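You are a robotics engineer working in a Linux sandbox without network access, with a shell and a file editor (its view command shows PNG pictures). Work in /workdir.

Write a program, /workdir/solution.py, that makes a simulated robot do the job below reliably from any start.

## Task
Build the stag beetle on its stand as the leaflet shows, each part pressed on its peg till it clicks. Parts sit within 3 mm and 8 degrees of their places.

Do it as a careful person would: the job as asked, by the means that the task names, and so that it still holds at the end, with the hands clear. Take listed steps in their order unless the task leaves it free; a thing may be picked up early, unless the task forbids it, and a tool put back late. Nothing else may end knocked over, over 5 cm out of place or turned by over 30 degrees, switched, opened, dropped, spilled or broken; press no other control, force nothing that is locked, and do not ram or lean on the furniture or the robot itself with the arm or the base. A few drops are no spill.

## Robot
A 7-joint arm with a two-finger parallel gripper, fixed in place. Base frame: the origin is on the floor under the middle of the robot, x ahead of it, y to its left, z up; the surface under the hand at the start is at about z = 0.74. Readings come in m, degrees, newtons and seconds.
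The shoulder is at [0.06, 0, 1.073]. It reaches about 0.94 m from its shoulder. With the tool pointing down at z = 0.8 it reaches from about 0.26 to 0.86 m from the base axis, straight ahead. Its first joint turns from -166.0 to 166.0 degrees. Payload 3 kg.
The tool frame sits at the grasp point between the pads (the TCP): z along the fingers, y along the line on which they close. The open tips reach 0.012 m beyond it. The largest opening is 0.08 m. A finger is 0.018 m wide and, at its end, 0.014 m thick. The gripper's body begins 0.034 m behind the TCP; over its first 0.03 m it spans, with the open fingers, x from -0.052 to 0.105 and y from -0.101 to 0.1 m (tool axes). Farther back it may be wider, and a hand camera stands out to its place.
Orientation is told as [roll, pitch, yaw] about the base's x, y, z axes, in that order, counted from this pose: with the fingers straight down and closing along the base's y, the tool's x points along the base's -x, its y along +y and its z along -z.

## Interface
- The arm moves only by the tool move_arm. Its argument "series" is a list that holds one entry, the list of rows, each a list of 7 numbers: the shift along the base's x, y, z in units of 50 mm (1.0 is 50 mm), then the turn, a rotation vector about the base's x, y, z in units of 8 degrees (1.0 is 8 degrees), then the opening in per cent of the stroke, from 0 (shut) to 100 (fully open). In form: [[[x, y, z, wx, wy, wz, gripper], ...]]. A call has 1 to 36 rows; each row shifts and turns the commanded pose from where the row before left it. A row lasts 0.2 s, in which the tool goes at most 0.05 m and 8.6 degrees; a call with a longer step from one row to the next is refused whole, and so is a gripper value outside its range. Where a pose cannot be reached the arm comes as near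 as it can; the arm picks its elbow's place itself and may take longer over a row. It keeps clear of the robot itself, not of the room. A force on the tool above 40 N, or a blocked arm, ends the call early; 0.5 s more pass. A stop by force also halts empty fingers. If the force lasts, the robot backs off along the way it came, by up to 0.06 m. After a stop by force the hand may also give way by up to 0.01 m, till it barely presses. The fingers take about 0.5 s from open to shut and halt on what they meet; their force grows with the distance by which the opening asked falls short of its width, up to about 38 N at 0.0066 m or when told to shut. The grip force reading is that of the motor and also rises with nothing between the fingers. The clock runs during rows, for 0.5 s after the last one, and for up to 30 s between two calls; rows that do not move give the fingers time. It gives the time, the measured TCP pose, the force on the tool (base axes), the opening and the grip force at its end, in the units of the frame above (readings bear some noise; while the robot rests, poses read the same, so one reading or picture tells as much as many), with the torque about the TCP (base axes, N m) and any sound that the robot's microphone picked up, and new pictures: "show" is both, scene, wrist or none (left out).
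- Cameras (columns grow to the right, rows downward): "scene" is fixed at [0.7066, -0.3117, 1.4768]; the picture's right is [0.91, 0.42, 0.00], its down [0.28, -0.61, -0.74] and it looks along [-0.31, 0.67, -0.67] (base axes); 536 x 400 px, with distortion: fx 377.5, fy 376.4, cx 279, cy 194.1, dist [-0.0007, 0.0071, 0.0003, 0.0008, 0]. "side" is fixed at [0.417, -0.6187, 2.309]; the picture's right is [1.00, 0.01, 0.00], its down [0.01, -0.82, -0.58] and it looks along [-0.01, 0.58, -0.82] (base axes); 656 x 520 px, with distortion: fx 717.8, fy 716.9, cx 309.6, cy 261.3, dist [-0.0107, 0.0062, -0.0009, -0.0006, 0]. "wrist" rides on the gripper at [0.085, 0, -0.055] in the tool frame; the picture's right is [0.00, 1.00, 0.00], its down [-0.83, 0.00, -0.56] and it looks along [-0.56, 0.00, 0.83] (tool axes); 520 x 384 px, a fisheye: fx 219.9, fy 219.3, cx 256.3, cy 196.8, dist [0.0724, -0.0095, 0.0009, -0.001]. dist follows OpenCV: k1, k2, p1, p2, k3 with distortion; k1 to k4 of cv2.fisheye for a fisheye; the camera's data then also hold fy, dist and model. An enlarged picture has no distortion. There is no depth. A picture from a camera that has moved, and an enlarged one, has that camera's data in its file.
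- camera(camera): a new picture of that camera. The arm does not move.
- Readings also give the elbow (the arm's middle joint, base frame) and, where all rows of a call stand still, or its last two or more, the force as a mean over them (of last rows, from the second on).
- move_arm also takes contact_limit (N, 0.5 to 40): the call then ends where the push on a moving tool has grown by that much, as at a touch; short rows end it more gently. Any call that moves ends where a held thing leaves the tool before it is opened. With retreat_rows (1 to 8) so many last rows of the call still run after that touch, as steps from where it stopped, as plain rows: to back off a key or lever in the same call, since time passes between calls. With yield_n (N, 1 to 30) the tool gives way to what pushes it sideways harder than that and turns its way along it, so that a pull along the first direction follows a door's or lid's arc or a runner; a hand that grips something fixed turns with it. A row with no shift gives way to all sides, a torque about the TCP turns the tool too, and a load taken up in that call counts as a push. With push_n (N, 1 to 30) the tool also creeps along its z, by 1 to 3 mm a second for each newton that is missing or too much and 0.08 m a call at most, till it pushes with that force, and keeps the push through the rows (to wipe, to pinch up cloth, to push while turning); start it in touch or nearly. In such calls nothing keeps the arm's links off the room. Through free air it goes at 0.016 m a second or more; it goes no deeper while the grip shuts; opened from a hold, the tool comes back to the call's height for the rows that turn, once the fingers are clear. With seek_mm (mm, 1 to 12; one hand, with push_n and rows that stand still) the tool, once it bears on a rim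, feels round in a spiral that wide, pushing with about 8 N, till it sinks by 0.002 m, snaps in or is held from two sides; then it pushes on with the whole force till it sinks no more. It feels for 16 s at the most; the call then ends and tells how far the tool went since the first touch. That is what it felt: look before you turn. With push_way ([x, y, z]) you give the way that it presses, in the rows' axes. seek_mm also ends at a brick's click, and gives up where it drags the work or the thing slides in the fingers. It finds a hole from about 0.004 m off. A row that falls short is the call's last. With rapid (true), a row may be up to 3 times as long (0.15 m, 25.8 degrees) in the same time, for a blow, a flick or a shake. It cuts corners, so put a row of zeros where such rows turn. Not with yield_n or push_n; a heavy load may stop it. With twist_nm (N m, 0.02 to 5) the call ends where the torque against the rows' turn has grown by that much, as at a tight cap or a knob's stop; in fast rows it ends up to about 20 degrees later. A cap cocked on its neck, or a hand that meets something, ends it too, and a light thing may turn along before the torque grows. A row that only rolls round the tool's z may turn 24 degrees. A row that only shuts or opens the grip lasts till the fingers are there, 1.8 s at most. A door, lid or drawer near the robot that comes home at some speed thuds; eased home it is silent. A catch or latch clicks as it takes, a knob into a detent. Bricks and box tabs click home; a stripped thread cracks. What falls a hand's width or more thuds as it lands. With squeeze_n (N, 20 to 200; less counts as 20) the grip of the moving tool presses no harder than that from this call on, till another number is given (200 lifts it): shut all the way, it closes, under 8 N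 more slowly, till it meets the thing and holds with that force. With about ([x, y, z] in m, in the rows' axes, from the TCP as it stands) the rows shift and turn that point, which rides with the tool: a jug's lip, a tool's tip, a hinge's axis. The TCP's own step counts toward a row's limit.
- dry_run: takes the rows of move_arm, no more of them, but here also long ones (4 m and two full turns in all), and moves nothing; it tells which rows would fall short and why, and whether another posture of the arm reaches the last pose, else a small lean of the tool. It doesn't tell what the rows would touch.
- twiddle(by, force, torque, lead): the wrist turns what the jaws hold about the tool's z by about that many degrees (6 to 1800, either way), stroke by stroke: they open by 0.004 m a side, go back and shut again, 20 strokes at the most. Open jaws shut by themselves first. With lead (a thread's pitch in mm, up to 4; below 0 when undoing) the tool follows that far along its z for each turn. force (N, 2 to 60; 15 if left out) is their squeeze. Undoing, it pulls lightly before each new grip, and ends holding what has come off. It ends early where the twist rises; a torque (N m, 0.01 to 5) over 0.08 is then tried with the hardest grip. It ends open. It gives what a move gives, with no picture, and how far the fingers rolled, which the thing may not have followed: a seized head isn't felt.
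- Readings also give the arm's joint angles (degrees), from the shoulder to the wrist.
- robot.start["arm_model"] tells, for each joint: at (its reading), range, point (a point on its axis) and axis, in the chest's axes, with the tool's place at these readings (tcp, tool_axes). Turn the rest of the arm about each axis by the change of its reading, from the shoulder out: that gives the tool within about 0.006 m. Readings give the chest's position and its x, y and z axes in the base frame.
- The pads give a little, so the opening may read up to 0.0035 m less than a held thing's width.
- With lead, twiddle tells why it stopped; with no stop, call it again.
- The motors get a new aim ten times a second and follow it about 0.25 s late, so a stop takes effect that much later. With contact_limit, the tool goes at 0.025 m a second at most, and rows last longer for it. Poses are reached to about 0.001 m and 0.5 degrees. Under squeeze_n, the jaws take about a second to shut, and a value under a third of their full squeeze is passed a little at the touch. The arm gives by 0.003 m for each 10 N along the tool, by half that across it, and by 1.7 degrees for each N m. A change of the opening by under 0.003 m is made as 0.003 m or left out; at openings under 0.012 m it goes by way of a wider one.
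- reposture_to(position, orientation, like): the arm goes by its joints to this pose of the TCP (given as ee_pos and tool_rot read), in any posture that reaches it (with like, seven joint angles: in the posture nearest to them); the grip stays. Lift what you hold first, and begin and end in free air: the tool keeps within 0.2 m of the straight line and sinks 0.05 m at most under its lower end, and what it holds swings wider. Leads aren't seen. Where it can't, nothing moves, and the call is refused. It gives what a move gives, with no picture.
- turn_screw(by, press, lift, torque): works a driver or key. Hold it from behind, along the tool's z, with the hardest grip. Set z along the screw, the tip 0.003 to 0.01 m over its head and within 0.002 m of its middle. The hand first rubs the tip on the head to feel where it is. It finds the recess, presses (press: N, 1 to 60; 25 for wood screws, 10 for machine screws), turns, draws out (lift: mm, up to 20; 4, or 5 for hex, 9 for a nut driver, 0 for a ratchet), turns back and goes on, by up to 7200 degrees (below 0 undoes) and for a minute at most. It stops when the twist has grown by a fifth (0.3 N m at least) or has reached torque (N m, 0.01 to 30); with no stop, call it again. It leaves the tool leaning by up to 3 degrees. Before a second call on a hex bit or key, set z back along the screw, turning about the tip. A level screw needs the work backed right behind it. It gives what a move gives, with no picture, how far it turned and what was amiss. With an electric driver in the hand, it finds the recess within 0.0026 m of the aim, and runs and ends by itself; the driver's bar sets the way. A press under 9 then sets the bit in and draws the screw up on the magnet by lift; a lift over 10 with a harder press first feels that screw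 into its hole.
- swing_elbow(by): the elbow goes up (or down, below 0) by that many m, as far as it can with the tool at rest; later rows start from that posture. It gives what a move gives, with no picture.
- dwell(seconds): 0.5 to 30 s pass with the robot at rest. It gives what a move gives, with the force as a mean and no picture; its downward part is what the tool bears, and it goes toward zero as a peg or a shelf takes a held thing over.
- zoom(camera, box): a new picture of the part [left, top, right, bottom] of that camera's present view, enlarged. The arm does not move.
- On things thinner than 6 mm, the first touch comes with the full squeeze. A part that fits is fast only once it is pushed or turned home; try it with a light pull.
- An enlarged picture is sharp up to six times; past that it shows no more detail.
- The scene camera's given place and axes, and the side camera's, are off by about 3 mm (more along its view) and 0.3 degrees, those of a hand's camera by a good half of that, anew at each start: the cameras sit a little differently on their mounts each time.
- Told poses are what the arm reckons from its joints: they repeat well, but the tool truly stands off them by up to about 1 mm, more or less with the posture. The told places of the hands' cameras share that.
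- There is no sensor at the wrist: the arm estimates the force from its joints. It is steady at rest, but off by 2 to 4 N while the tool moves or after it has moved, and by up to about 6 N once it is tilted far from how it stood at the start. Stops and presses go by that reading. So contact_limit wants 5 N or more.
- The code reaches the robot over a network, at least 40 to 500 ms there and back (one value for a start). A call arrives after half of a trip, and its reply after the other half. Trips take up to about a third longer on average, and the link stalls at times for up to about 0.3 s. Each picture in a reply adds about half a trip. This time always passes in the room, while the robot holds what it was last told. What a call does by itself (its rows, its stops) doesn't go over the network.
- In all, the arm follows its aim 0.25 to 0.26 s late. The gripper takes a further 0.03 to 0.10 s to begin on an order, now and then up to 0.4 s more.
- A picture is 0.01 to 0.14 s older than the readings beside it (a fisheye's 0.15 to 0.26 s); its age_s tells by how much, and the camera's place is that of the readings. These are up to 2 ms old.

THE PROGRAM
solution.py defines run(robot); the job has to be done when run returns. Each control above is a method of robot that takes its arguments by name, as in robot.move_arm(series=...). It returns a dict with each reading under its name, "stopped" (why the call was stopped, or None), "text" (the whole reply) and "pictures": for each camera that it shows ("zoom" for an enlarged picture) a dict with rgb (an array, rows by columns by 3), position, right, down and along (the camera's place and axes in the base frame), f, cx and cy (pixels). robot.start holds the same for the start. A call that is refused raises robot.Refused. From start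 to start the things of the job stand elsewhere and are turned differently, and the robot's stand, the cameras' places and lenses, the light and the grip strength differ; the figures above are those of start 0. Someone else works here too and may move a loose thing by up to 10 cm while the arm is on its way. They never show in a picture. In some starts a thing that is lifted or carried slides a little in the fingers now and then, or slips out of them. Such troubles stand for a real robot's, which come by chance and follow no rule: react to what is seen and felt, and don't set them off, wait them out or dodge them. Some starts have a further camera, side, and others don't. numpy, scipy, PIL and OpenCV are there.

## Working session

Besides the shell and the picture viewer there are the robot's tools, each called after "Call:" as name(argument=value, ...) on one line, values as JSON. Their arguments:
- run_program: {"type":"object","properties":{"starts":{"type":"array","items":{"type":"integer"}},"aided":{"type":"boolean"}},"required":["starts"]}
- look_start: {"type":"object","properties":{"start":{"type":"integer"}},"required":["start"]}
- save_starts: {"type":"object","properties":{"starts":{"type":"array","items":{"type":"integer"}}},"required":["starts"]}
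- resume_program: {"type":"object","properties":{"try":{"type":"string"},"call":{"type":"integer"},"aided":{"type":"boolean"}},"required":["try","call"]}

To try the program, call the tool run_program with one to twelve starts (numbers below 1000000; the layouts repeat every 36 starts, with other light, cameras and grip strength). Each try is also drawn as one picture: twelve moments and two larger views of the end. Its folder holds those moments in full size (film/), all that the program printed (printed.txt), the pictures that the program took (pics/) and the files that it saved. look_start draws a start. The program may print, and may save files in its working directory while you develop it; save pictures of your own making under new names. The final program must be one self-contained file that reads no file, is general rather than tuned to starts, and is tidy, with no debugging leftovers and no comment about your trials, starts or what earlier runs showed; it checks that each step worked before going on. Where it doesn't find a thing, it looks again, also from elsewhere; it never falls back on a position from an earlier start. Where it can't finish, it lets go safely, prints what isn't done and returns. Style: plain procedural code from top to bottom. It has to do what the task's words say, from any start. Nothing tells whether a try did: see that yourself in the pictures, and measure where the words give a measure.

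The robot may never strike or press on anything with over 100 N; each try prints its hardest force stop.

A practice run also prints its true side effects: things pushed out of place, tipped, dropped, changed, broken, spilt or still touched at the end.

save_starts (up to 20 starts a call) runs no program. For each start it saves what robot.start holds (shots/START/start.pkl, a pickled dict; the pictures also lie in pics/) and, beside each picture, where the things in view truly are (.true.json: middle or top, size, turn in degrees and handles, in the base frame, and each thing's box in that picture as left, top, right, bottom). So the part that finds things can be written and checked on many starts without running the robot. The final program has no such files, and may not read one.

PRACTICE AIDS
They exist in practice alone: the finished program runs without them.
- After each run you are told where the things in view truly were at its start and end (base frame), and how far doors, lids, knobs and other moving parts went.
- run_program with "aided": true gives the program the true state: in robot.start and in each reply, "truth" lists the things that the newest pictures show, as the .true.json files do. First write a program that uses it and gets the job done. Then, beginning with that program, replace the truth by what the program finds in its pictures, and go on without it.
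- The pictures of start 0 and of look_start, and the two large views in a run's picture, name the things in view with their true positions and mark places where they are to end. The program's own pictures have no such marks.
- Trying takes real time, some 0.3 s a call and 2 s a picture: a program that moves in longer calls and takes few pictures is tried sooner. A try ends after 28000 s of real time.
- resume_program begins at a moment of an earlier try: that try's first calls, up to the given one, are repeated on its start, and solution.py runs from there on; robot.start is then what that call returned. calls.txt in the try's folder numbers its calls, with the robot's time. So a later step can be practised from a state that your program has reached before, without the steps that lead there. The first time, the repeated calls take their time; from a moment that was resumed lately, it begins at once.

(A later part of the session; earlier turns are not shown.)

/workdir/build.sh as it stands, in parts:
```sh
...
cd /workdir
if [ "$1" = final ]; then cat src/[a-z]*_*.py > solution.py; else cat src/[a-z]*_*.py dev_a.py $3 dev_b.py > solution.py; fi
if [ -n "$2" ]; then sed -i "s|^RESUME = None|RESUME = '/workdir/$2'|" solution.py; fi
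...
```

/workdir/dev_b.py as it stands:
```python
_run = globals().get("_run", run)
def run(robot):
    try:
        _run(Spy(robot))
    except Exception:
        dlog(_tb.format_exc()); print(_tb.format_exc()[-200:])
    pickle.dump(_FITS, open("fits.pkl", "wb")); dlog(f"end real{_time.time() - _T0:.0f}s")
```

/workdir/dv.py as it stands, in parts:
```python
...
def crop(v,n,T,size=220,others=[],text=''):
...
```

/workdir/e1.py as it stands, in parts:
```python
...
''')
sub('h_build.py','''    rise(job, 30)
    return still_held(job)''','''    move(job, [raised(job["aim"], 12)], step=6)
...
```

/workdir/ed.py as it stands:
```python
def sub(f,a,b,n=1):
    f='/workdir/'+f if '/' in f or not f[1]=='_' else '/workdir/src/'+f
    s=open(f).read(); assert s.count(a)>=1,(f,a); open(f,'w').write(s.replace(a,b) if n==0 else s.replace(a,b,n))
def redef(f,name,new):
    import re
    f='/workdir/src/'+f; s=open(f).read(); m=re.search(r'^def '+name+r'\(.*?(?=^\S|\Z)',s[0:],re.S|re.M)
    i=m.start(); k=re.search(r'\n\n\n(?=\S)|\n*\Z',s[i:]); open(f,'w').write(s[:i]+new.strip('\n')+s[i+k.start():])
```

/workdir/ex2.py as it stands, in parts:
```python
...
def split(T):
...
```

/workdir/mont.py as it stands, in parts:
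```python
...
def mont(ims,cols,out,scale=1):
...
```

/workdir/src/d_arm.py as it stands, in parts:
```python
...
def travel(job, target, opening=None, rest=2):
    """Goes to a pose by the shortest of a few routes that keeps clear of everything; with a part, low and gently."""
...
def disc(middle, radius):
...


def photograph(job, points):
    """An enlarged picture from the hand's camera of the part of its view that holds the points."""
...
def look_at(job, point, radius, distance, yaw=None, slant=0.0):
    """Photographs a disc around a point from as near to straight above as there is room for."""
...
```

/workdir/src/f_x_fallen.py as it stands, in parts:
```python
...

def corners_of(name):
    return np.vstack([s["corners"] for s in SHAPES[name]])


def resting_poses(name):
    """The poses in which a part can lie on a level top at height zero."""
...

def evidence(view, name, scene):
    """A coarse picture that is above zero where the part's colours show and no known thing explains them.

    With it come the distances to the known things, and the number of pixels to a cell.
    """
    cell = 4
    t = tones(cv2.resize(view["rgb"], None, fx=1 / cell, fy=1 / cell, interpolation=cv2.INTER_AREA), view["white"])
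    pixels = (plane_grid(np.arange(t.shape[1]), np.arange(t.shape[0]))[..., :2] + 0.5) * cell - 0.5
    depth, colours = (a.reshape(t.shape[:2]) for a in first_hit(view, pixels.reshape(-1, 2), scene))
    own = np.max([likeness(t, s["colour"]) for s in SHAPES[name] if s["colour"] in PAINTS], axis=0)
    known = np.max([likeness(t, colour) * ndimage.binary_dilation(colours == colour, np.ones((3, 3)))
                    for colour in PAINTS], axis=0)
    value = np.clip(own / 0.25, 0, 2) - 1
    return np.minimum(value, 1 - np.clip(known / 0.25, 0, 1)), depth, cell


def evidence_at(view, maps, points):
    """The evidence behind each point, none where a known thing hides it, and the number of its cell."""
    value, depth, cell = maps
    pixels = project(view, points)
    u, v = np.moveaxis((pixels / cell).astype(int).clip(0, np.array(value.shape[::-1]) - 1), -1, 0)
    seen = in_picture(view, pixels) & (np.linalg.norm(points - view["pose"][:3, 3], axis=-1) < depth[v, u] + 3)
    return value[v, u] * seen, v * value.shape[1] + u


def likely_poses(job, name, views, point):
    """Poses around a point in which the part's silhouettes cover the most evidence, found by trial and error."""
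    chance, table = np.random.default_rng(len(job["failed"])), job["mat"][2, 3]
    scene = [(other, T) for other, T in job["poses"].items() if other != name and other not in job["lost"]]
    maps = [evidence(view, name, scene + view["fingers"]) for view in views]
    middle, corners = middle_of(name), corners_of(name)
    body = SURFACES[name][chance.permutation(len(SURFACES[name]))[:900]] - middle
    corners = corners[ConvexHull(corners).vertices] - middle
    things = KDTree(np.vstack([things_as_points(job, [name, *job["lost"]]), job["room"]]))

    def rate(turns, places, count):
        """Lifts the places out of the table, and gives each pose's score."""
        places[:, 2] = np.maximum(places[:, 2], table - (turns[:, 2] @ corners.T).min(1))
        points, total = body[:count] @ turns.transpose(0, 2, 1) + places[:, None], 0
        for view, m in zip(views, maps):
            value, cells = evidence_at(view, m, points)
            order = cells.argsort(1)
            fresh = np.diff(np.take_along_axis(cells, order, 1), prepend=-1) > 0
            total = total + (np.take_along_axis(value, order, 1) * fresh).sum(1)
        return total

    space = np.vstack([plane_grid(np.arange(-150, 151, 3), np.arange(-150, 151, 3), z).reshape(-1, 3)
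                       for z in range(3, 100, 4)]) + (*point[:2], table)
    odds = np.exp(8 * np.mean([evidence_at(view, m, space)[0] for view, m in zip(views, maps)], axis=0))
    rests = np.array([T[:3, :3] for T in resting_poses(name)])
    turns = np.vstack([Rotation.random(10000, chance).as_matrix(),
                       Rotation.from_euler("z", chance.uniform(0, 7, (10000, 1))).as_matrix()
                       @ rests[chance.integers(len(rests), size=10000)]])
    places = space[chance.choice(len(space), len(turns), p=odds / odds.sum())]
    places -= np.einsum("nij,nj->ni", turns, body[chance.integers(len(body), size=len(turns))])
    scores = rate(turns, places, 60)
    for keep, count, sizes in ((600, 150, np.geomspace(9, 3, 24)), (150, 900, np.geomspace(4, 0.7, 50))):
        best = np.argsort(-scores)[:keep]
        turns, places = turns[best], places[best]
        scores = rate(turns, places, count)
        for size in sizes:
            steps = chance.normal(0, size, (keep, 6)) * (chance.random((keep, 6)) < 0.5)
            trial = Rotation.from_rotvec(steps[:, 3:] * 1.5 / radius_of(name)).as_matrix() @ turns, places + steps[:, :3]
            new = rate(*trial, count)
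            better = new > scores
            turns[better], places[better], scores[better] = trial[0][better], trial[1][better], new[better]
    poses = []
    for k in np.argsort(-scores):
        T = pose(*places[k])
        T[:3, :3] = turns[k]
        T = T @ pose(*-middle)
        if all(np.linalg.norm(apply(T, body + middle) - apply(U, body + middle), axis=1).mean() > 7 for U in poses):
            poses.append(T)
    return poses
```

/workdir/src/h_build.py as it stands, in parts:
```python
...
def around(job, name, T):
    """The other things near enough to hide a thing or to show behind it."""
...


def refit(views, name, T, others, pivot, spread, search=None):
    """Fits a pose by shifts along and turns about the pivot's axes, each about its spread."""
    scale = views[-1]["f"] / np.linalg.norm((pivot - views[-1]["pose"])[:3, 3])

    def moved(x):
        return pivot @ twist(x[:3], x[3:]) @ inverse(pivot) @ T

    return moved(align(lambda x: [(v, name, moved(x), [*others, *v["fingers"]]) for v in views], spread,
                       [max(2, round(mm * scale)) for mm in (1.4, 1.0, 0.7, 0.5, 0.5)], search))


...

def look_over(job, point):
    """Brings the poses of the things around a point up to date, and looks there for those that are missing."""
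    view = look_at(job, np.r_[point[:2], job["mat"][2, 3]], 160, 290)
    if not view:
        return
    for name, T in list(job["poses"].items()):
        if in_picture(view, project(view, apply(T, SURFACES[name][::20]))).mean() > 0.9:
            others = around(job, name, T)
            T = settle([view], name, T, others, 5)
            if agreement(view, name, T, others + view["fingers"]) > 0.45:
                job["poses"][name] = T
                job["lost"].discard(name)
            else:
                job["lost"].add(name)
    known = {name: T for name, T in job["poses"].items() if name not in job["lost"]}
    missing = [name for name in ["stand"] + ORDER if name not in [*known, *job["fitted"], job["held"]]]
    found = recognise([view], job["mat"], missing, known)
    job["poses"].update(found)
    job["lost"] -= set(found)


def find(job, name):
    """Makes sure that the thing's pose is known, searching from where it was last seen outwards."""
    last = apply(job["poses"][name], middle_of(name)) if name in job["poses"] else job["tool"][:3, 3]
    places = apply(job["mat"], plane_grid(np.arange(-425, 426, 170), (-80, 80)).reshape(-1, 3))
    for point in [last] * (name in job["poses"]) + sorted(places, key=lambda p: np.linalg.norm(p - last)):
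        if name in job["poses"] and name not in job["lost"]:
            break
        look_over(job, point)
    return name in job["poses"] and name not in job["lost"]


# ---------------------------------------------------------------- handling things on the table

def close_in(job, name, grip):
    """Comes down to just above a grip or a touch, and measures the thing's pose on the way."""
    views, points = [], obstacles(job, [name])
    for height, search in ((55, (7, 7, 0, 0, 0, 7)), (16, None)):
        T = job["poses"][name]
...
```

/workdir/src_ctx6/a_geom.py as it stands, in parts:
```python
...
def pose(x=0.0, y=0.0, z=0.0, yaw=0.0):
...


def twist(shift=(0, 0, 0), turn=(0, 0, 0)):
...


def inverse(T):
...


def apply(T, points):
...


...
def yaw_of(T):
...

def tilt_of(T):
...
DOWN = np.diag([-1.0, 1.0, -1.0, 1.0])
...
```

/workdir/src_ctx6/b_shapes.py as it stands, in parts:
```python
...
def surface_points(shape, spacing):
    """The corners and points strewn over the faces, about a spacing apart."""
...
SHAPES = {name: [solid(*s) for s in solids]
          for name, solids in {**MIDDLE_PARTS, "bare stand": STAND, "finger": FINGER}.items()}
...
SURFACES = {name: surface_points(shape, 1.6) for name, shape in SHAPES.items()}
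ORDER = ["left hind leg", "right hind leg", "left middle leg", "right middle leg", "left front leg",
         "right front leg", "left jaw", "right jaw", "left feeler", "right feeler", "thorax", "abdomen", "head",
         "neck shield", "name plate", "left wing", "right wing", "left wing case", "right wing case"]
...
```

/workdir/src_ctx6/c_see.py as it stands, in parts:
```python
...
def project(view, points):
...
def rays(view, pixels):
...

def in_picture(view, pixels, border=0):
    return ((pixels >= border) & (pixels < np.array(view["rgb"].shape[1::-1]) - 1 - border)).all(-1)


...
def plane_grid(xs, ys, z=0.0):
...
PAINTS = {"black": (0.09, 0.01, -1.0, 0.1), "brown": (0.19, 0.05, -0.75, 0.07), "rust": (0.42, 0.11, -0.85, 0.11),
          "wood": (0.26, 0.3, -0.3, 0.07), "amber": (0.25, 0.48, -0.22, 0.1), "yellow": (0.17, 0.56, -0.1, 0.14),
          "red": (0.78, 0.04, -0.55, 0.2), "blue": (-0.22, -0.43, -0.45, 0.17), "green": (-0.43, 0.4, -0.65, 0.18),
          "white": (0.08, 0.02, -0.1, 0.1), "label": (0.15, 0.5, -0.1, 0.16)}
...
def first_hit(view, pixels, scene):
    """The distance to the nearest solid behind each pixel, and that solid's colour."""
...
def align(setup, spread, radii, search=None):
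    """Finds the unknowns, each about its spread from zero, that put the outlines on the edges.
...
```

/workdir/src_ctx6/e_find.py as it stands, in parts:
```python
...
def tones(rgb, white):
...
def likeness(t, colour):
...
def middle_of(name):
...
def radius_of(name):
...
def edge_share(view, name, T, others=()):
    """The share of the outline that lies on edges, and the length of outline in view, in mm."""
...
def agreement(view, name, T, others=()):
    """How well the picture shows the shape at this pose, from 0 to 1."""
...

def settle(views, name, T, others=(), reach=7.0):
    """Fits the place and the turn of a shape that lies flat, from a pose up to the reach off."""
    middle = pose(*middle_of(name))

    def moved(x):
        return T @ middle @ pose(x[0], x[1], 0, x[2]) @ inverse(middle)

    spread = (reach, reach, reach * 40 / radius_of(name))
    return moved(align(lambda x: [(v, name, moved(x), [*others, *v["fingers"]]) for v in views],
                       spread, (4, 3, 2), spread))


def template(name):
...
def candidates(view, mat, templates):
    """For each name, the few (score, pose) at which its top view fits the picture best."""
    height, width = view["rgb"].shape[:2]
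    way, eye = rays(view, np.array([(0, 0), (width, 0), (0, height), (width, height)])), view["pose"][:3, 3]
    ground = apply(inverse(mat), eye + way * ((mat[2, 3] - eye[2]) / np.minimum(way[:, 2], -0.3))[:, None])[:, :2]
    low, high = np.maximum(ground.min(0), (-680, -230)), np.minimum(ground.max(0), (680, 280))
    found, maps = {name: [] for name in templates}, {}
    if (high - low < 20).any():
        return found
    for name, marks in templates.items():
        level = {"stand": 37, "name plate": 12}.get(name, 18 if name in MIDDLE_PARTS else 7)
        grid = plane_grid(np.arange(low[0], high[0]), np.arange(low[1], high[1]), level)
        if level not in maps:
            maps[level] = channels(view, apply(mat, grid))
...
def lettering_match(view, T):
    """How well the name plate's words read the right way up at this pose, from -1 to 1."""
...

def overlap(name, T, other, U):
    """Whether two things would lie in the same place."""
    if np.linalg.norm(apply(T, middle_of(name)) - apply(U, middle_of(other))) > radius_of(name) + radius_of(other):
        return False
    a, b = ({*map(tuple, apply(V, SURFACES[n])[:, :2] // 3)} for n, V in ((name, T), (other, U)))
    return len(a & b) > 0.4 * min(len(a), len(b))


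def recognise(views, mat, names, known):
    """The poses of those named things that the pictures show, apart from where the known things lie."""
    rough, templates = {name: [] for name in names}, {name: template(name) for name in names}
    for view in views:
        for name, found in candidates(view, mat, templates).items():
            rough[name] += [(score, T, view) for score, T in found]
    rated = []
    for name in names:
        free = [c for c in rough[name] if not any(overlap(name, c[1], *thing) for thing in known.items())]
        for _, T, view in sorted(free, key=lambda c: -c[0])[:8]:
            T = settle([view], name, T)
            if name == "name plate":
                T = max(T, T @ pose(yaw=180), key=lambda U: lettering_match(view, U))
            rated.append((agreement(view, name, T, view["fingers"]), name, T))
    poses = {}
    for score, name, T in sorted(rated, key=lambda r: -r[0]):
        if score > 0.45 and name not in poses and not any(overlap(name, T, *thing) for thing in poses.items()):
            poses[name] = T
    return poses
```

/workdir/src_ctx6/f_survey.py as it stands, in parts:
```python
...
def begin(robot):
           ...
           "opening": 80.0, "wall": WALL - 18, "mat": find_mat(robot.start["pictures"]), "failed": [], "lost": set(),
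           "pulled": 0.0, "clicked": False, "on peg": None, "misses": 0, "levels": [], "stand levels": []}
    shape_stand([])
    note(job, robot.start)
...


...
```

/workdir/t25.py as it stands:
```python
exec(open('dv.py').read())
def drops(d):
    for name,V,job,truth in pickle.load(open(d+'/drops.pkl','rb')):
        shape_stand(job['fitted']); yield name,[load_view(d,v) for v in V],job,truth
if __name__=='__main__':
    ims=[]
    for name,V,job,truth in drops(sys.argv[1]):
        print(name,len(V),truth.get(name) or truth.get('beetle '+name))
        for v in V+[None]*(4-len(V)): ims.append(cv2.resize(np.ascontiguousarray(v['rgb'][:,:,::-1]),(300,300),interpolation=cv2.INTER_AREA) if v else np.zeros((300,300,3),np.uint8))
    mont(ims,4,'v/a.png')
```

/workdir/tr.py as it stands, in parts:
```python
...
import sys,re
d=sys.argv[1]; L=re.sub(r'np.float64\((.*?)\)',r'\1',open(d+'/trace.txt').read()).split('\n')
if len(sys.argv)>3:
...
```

View /workdir/v/a.png

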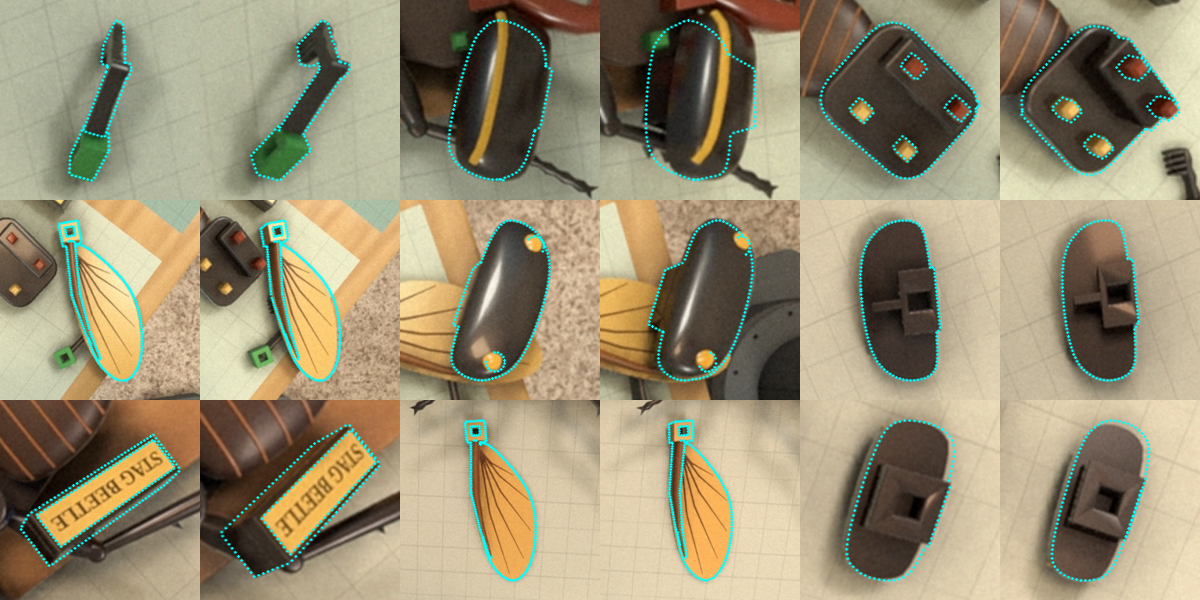

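```bash
cd /workdir && cat > e3.py <<'EOF'
from ed import *
F='f_x_fallen.py'
redef(F,'evidence','''
def painted_skin(name, chance):
    """Points strewn over a part's outside, about its middle, with their normals and their colours' numbers."""
    rows = []
    for s in SHAPES[name]:
        points = surface_points([s], 1.5)
        for other in SHAPES[name]:
            if other is not s:
                points = points[(points @ other["planes"][:, :3].T + other["planes"][:, 3]).max(1) > 0.05]
        if s["colour"] in PAINTS:
            normals = s["planes"][(points @ s["planes"][:, :3].T + s["planes"][:, 3]).argmax(1), :3]
            rows += [(*p, *n, list(PAINTS).index(s["colour"])) for p, n in zip(points - middle_of(name), normals)]
    rows = chance.permutation(rows)
    return rows[:, :3], rows[:, 3:6], rows[:, 6].astype(int)


def evidence(view, colours, scene):
    """For each colour, a coarse picture that is above zero where it shows and no known thing explains it.

    The rarer one of the part's colours is, the more it counts. With the pictures come the known things' distances.
    """
    t = tones(cv2.resize(view["rgb"], None, fx=1 / CELL, fy=1 / CELL, interpolation=cv2.INTER_AREA), view["white"])
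    pixels = (plane_grid(np.arange(t.shape[1]), np.arange(t.shape[0]))[..., :2] + 0.5) * CELL - 0.5
    depth, shown = (a.reshape(t.shape[:2]) for a in first_hit(view, pixels.reshape(-1, 2), scene))
    alike = np.array([np.minimum(likeness(t, colour) / 0.4, 1) for colour in PAINTS])
    known = np.max([a * ndimage.binary_dilation(shown == c, np.ones((3, 3))) for a, c in zip(alike, PAINTS)], axis=0)
    share = np.bincount(colours, minlength=len(PAINTS))[:, None, None] / len(colours)
    own = (alike * (share > 0)).max(0)
    return np.minimum(1.6 * own - 1, 0) + (1 - known) * (0.3 * own + 0.7 * alike / np.sqrt(share + 0.03)), depth
''')
redef(F,'evidence_at','''
def evidence_at(view, maps, points, colours):
    """The evidence for its colour behind each point, none where a known thing hides it, and its cell's number."""
    value, depth = maps
    pixels = project(view, points)
    u, v = np.moveaxis((pixels / CELL).astype(int).clip(0, np.array(depth.shape[::-1]) - 1), -1, 0)
    seen = in_picture(view, pixels) & (np.linalg.norm(points - view["pose"][:3, 3], axis=-1) < depth[v, u] + 3)
    return value[colours, v, u] * seen, v * depth.shape[1] + u
''')
redef(F,'likely_poses','''
def likely_poses(job, name, views, point):
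    """Poses around a point in which the part's outside covers the most evidence, found by trial and error."""
    chance, table = np.random.default_rng(len(job["failed"])), job["mat"][2, 3]
    scene = [(other, T) for other, T in job["poses"].items() if other != name and other not in job["lost"]]
    body, normals, colours = painted_skin(name, chance)
    maps = [evidence(view, colours, scene + view["fingers"]) for view in views]
    corners = body[ConvexHull(body).vertices]

    def rate(turns, places, count):
        """Lifts the places out of the table, and gives each pose's score."""
        places[:, 2] = np.maximum(places[:, 2], table - (turns[:, 2] @ corners.T).min(1))
        points, total = body[:count] @ turns.transpose(0, 2, 1) + places[:, None], 0
        for view, m in zip(views, maps):
            value, cells = evidence_at(view, m, points, colours[:count])
            facing = np.einsum("ni,nij->nj", view["pose"][:3, 3] - places, turns) @ normals[:count].T > 0
            cells = np.where(facing, cells, -1)
            order = cells.argsort(1)
            fresh = np.diff(np.take_along_axis(cells, order, 1), prepend=-1) > 0
            total = total + (np.take_along_axis(value, order, 1) * fresh).sum(1)
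        return total

    space = np.vstack([plane_grid(np.arange(-150, 151, 3), np.arange(-150, 151, 3), z).reshape(-1, 3)
                       for z in range(3, 100, 4)]) + (*point[:2], table)
    odds = np.exp(8 * np.mean([evidence_at(view, m, space, np.bincount(colours).argmax())[0]
                               for view, m in zip(views, maps)], axis=0))
    rests = np.array([T[:3, :3] for T in resting_poses(name)])
    turns = np.vstack([rests[chance.integers(len(rests), size=8000)], Rotation.random(8000, chance).as_matrix(),
                       Rotation.from_rotvec(chance.normal(0, 0.3, (8000, 3))).as_matrix()])
    turns = Rotation.from_euler("z", chance.uniform(0, 7, (len(turns), 1))).as_matrix() @ turns
    places = space[chance.choice(len(space), len(turns), p=odds / odds.sum())]
    places -= np.einsum("nij,nj->ni", turns, body[chance.integers(len(body), size=len(turns))])
    scores = rate(turns, places, 100)
    for keep, count, sizes in ((700, 250, np.geomspace(9, 2.5, 36)), (150, 1500, np.geomspace(4, 0.7, 60))):
        best = np.argsort(-scores)[:keep]
        turns, places = turns[best], places[best]
        scores = rate(turns, places, count)
        for size in sizes:
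            steps = chance.normal(0, size, (2, keep, 3)) * (chance.random((2, keep, 3)) < 0.5)
            trial = Rotation.from_rotvec(steps[0] * 1.5 / radius_of(name)).as_matrix() @ turns, places + steps[1]
            new = rate(*trial, count)
            better = new > scores
            turns[better], places[better], scores[better] = trial[0][better], trial[1][better], new[better]
    poses, outlines = [], []
    for k in np.argsort(-scores):
        placed = corners @ turns[k].T + places[k]
        if all(np.linalg.norm(placed - other, axis=1).mean() > 6 for other in outlines):
            outlines.append(placed)
            poses.append(twist(places[k], Rotation.from_matrix(turns[k]).as_rotvec(True)) @ pose(*-middle_of(name)))
    return poses
''')
sub(F,'def corners_of','''CELL = 4


def corners_of''')
EOF
python3 e3.py; python3 t28.py runs/034_start67 runs/035_start70 | sed 's/np.float64//g'
```

```text
left feeler (644, 316, 748, -33, 90) 11s [((0.69), 0, 644, 315, 747, 88), ((0.33), 4, 648, 314, 752, 66), ((0.32), 5, 648, 303, 766, 118), ((0.32), 2, 642, 305, 756, 146)]
neck shield (704, 74, 788, -112, 29) 20s [((0.54), 0, 705, 73, 787, 28), ((0.35), 3, 704, 74, 787, 55), ((0.34), 16, 706, 71, 782, 140), ((0.28), 10, 704, 74, 789, 124)]
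thorax (577, -236, 762, 172, 15) 18s [((0.57), 1, 577, -237, 761, 16), ((0.57), 2, 577, -237, 761, 16), ((0.57), 0, 577, -237, 761, 16), ((0.42), 21, 579, -238, 758, 154)]
left wing (507, -253, 750, -43, 11) 18s [((0.46), 1, 508, -254, 749, 10), ((0.46), 3, 508, -254, 749, 11), ((0.44), 0, 507, -254, 751, 11), ((0.38), 5, 507, -254, 749, 10)]
head (470, -244, 755, 50, 12) 18s [((0.48), 9, 471, -246, 754, 21), ((0.4), 17, 468, -247, 765, 143), ((0.35), 14, 467, -245, 760, 146), ((0.32), 27, 471, -247, 765, 121)]
head (334, 521, 752, 119, 175) 13s [((0.77), 4, 334, 522, 754, 174), ((0.76), 1, 334, 523, 754, 173), ((0.54), 17, 336, 521, 760, 159), ((0.51), 0, 334, 523, 759, 156)]
name plate (436, 252, 783, 36, 35) 15s [((0.19), 5, 358, 182, 748, 73), ((0.18), 31, 336, 194, 764, 135), ((0.14), 34, 352, 182, 764, 139), ((0.14), 6, 359, 182, 749, 67)]
left wing (442, 396, 745, -38, 0) 18s [((0.63), 0, 442, 398, 746, 1), ((0.63), 1, 442, 398, 746, 2), ((0.35), 2, 444, 400, 752, 24), ((0.29), 3, 426, 407, 739, 174)]
neck shield (758, 75, 753, -41, 172) 14s [((0.73), 1, 758, 77, 756, 162), ((0.7), 0, 758, 77, 754, 165), ((0.66), 15, 757, 77, 760, 166), ((0.61), 9, 758, 76, 757, 171)]
```

```bash
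cd /workdir && cat > e4.py <<'EOF'
from ed import *
import re
F='f_x_fallen.py'
s=open('src/'+F).read()
s=s[:s.index('CELL = 4')]+'''CELL = 4
SPIRAL = np.arange(2500)
DIRECTIONS = Rotation.from_euler("yz", np.c_[np.arccos(np.linspace(-1, 1, 2500)), 2.39996 * SPIRAL]).apply((0, 0, 1))
NEIGHBOURS = KDTree(DIRECTIONS).query(DIRECTIONS, 20)[1]


def resting_directions(name):
    """For each of the part's directions that may point down as it's let go, the one that does when it lies still."""
    hulls = [ConvexHull(s["corners"]) for s in SHAPES[name]]
    centre = np.average([h.points.mean(0) for h in hulls], axis=0, weights=[h.volume for h in hulls])
    height = ((np.vstack([h.points for h in hulls]) - centre) @ DIRECTIONS.T).max(0)
    end = NEIGHBOURS[SPIRAL, height[NEIGHBOURS].argmin(1)]
    for _ in range(8):
        end = end[end]
    return DIRECTIONS[end]


'''+s[s.index('def painted_skin'):]
open('src/'+F,'w').write(s)
sub(F,'def evidence(view, colours, scene):','def evidence(view, colours, scene, mat):')
sub(F,'''    return np.minimum(1.6 * own - 1, 0) + (1 - known) * (0.3 * own + 0.7 * alike / np.sqrt(share + 0.03)), depth''',
'''    ground = ground_behind(view, pixels.reshape(-1, 2), mat).reshape(pixels.shape)
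    weight = (1 - known) * np.where((abs(ground - (0, 20)) < (445, 200)).all(-1), 1, 0.15)
    return np.minimum(1.6 * own - 1, 0) + weight * (0.3 * own + 0.7 * alike / np.sqrt(share + 0.03)), depth''')
sub(F,'scene + view["fingers"]) for view in views]','scene + view["fingers"], job["mat"]) for view in views]')
sub(F,'''    rests = np.array([T[:3, :3] for T in resting_poses(name)])
''','''    odds *= np.exp(-np.linalg.norm((space - point)[:, :2], axis=1) / 30)
    rests = np.array([Rotation.align_vectors([(0, 0, -1)], [down])[0].as_matrix()
                      for down in np.unique(resting_directions(name), axis=0)])
''')
open('src/'+F,'a').write('''

def seek(job, name, views, point):
    """The best score and pose for a part that may lie any way round, on the table or on other things."""
    def fitted(T, coarse):
        return refit(views, name, T, around(job, name, T), T @ pose(*middle_of(name)), (4, 4, 4, 12, 12, 12),
                     (3, 3, 3, 12, 12, 12) if coarse > 1 else None, coarse)

    def rated(T):
        others = around(job, name, T)
        return np.mean([agreement(view, name, T, others + view["fingers"]) for view in views]), T

    fits = sorted((rated(fitted(T, 2)) for T in likely_poses(job, name, views, point)[:40]), key=lambda fit: -fit[0])
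    fits = [rated(fitted(T, 1)) for _, T in fits[:5]]
    known = {other: T for other, T in job["poses"].items() if other not in [name, *job["lost"]]}
    flat = [pose(*T[:2, 3], job["mat"][2, 3], yaw_of(T)) for _, T in fits if tilt_of(T) < 25]
    for T in flat + list(recognise(views[:1], job["mat"], [name], known).values()):
        score, T = rated(readable(views[0], name, settle(views, name, T, around(job, name, T), 4)))
        fits.append((1.12 * score, T))
    return max(fits, key=lambda fit: fit[0])
''')
sub('c_see.py','def in_picture','''def ground_behind(view, pixels, mat):
    """The places (x, y) in the mat's plane and frame that lie behind the pixels."""
    way, eye = rays(view, pixels), view["pose"][:3, 3]
    return apply(inverse(mat), eye + way * ((mat[2, 3] - eye[2]) / np.minimum(way[:, 2], -0.3))[:, None])[:, :2]


def in_picture''')
sub('e_find.py','''    way, eye = rays(view, np.array([(0, 0), (width, 0), (0, height), (width, height)])), view["pose"][:3, 3]
    ground = apply(inverse(mat), eye + way * ((mat[2, 3] - eye[2]) / np.minimum(way[:, 2], -0.3))[:, None])[:, :2]
''','''    ground = ground_behind(view, np.array([(0, 0), (width, 0), (0, height), (width, height)]), mat)
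''')
sub('e_find.py','''            T = settle([view], name, T)
            if name == "name plate":
                T = max(T, T @ pose(yaw=180), key=lambda U: lettering_match(view, U))
''','''            T = readable(view, name, settle([view], name, T))
''')
sub('e_find.py','def overlap(','''def readable(view, name, T):
    """The pose, turned about if that makes the name plate's words read the right way up."""
    return max(T, T @ pose(yaw=180), key=lambda U: lettering_match(view, U)) if name == "name plate" else T


def overlap(''')
redef('e_find.py','settle','''
def settle(views, name, T, others=(), reach=7.0):
    """Fits a shape's place on the table and its turn about the upright, from a pose up to the reach off."""
    middle = pose(*apply(T, middle_of(name)))

    def moved(x):
        return middle @ pose(x[0], x[1], 0, x[2]) @ inverse(middle) @ T

    spread = (reach, reach, reach * 40 / radius_of(name))
    return moved(align(lambda x: [(v, name, moved(x), [*others, *v["fingers"]]) for v in views],
                       spread, (4, 3, 2), spread))
''')
H='h_build.py'
sub(H,'spread, search=None):','spread, search=None, coarse=1):')
sub(H,'round(mm * scale)','round(coarse * mm * scale)')
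redef(H,'look_over','''
def look_over(job, point, sought=None):
    """Brings the poses of the things around a point up to date, and looks there for those that are missing."""
    point = np.r_[point[:2], job["mat"][2, 3] + 10]
    view = look_at(job, point, 150, 275)
    if not view:
        return
    for name, T in list(job["poses"].items()):
        if name not in job["lost"] and in_picture(view, project(view, apply(T, SURFACES[name][::20]))).mean() > 0.9:
            others = around(job, name, T)
            scene, T = others + view["fingers"], settle([view], name, T, others, 5)
            if agreement(view, name, T, scene) > 0.45:
                job["poses"][name] = T
            elif edge_share(view, name, T, scene)[1] > 0.6 * edge_share(view, name, T)[1]:
                job["lost"].add(name)
    known = {name: T for name, T in job["poses"].items() if name not in job["lost"]}
    unseen = [name for name in ORDER if name not in [*job["poses"], *job["fitted"], job["held"]]]
    job["poses"].update(recognise([view], job["mat"], unseen, known))
    if "stand" in job["lost"]:
        for T in recognise([view], job["mat"], ["stand"], known).values():
            job["poses"]["stand"] = T
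            job["lost"].discard("stand")
    missing = [name for name in ORDER if name in job["lost"] and name != sought
               and np.linalg.norm(apply(job["poses"][name], middle_of(name)) - point) < 150]
    if sought in ORDER and not is_known(job, sought):
        missing.insert(0, sought)
    views, above = [view], job["aim"]
    for shift in ((0, 120, 0), (75, 0, 0), (0, -120, 0), (-60, 0, 0)) if missing else ():
        if len(views) < 4 and travel(job, pose(*pose(yaw=yaw_of(above @ DOWN))[:3, :3] @ shift) @ above):
            views.append(photograph(job, disc(point, 140)))
    for name in missing:
        job["guesses"].setdefault(name, []).append(seek(job, name, views, point))
        accept_guess(job, name, 0.42)


def is_known(job, name):
    return name in job["poses"] and name not in job["lost"]


def accept_guess(job, name, least):
    """Takes the best of the guesses at a missing part's pose for true, if its score is high enough."""
    score, T = max(job["guesses"].get(name, [(0, None)]), key=lambda guess: guess[0])
    if score > least:
        job["poses"][name] = T
        job["lost"].discard(name)
        del job["guesses"][name]
''')
redef(H,'find','''
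def find(job, name):
    """Makes sure that the thing's pose is known, searching from where it was last seen outwards."""
    last = apply(job["poses"][name], middle_of(name)) if name in job["poses"] else job["tool"][:3, 3]
    places = apply(job["mat"], plane_grid(np.arange(-425, 426, 170), (-80, 80)).reshape(-1, 3))
    places = [last] * (name in job["poses"]) + sorted(places, key=lambda p: np.linalg.norm(p - last))
    for k, point in enumerate(places):
        if is_known(job, name):
            break
        look_over(job, point, name)
        accept_guess(job, name, 0.42 if k < 2 else 0.34 if k < len(places) - 1 else 0.27)
    return is_known(job, name)


def lies_flat(job, name):
    return tilt_of(job["poses"][name]) < 1 and abs(job["poses"][name][2, 3] - job["mat"][2, 3]) < 4
''')
sub('f_survey.py','"misses": 0, ','"misses": 0, "guesses": {}, ')
sub('dev_b.py','"misses": 0, ','"misses": 0, "guesses": {}, ')
EOF
python3 e4.py; cat > t28.py <<'EOF'
exec(open('t25.py').read().split("if __name__")[0])
ims=[]
for d in sys.argv[1:]:
  for name,V,job,truth in drops(d):
    tr=truth.get(name) or truth.get('beetle '+name); t=time.time()
    point=V[0]['pose'][:3,3]+V[0]['pose'][:3,2]*255
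    s,T=seek(job,name,V,point)
    print(name,tr,f'{time.time()-t:.0f}s {s:.2f}',apply(T,middle_of(name)).round().tolist(),round(tilt_of(T),1),flush=True)
    ims+=[crop(V[0],name,T,200),crop(V[-1],name,T,200)]; job['poses'][name]=T; job['lost'].discard(name); pickle.dump((name,job),open(f'fallen_{d[5:8]}_{len(ims)//2}.pkl','wb'))
mont(ims,6,'v/a.png')
for n in ORDER[::2]+['neck shield','abdomen']:
    R=resting_directions(n); U,c=np.unique(R,axis=0,return_counts=True); print(n,[(round(np.degrees(np.arccos(-u[2]))),round(k/25)) for u,k in zip(U,c) if k>25])
EOF
python3 t28.py runs/034_start67 runs/035_start70
```

```text
left feeler (644, 316, 748, -33, 90) 12s 0.69 [645.0, 315.0, 746.0] 87.1
neck shield (704, 74, 788, -112, 29) 20s 0.58 [705.0, 74.0, 787.0] 28.8
thorax (577, -236, 762, 172, 15) 20s 0.57 [577.0, -237.0, 761.0] 15.4
left wing (507, -253, 750, -43, 11) 19s 0.46 [508.0, -254.0, 749.0] 10.7
head (470, -244, 755, 50, 12) 17s 0.44 [470.0, -245.0, 751.0] 0.0
head (334, 521, 752, 119, 175) 13s 0.83 [334.0, 522.0, 753.0] 174.7
name plate (436, 252, 783, 36, 35) 20s 0.61 [436.0, 253.0, 784.0] 34.0
left wing (442, 396, 745, -38, 0) 20s 0.68 [442.0, 398.0, 746.0] 0.0
neck shield (758, 75, 753, -41, 172) 13s 0.75 [758.0, 77.0, 755.0] 162.8
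left hind leg [(98, 11), (0, 32), (177, 42), (48, 5), (108, 3), (80, 4), (97, 3)]
left middle leg [(90, 10), (0, 30), (177, 44), (46, 6), (107, 3), (78, 4), (96, 3)]
left front leg [(98, 3), (87, 9), (0, 37), (171, 41), (75, 3), (93, 7)]
left jaw [(88, 7), (99, 5), (110, 3), (0, 31), (173, 41), (49, 4), (87, 8)]
left feeler [(88, 13), (110, 1), (66, 1), (174, 38), (0, 36), (81, 3), (92, 8)]
thorax [(124, 6), (90, 2), (94, 4), (0, 37), (156, 30), (80, 5), (104, 9), (69, 7)]
head [(180, 59), (0, 26), (97, 15)]
name plate [(92, 2), (90, 11), (65, 4), (143, 2), (108, 3), (61, 3), (94, 14), (43, 3), (180, 22), (0, 24), (127, 4), (123, 3), (48, 2), (138, 1), (89, 2)]
right wing [(0, 43), (174, 57)]
right wing case [(180, 65), (0, 35)]
neck shield [(180, 56), (0, 20), (115, 23)]
abdomen [(180, 60), (0, 40)]Traceback (most recent call last):
  File "/workdir/e4.py", line 158, in <module>
    sub('dev_b.py','"misses": 0, ','"misses": 0, "guesses": {}, ')
    ~~~^^^^^^^^^^^^^^^^^^^^^^^^^^^^^^^^^^^^^^^^^^^^^^^^^^^^^^^^^^^
  File "/workdir/ed.py", line 3, in sub
    s=open(f).read(); assert s.count(a)>=1,(f,a); open(f,'w').write(s.replace(a,b) if n==0 else s.replace(a,b,n))
                             ^^^^^^^^^^^^^
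AssertionError: ('/workdir/dev_b.py', '"misses": 0, ')
```

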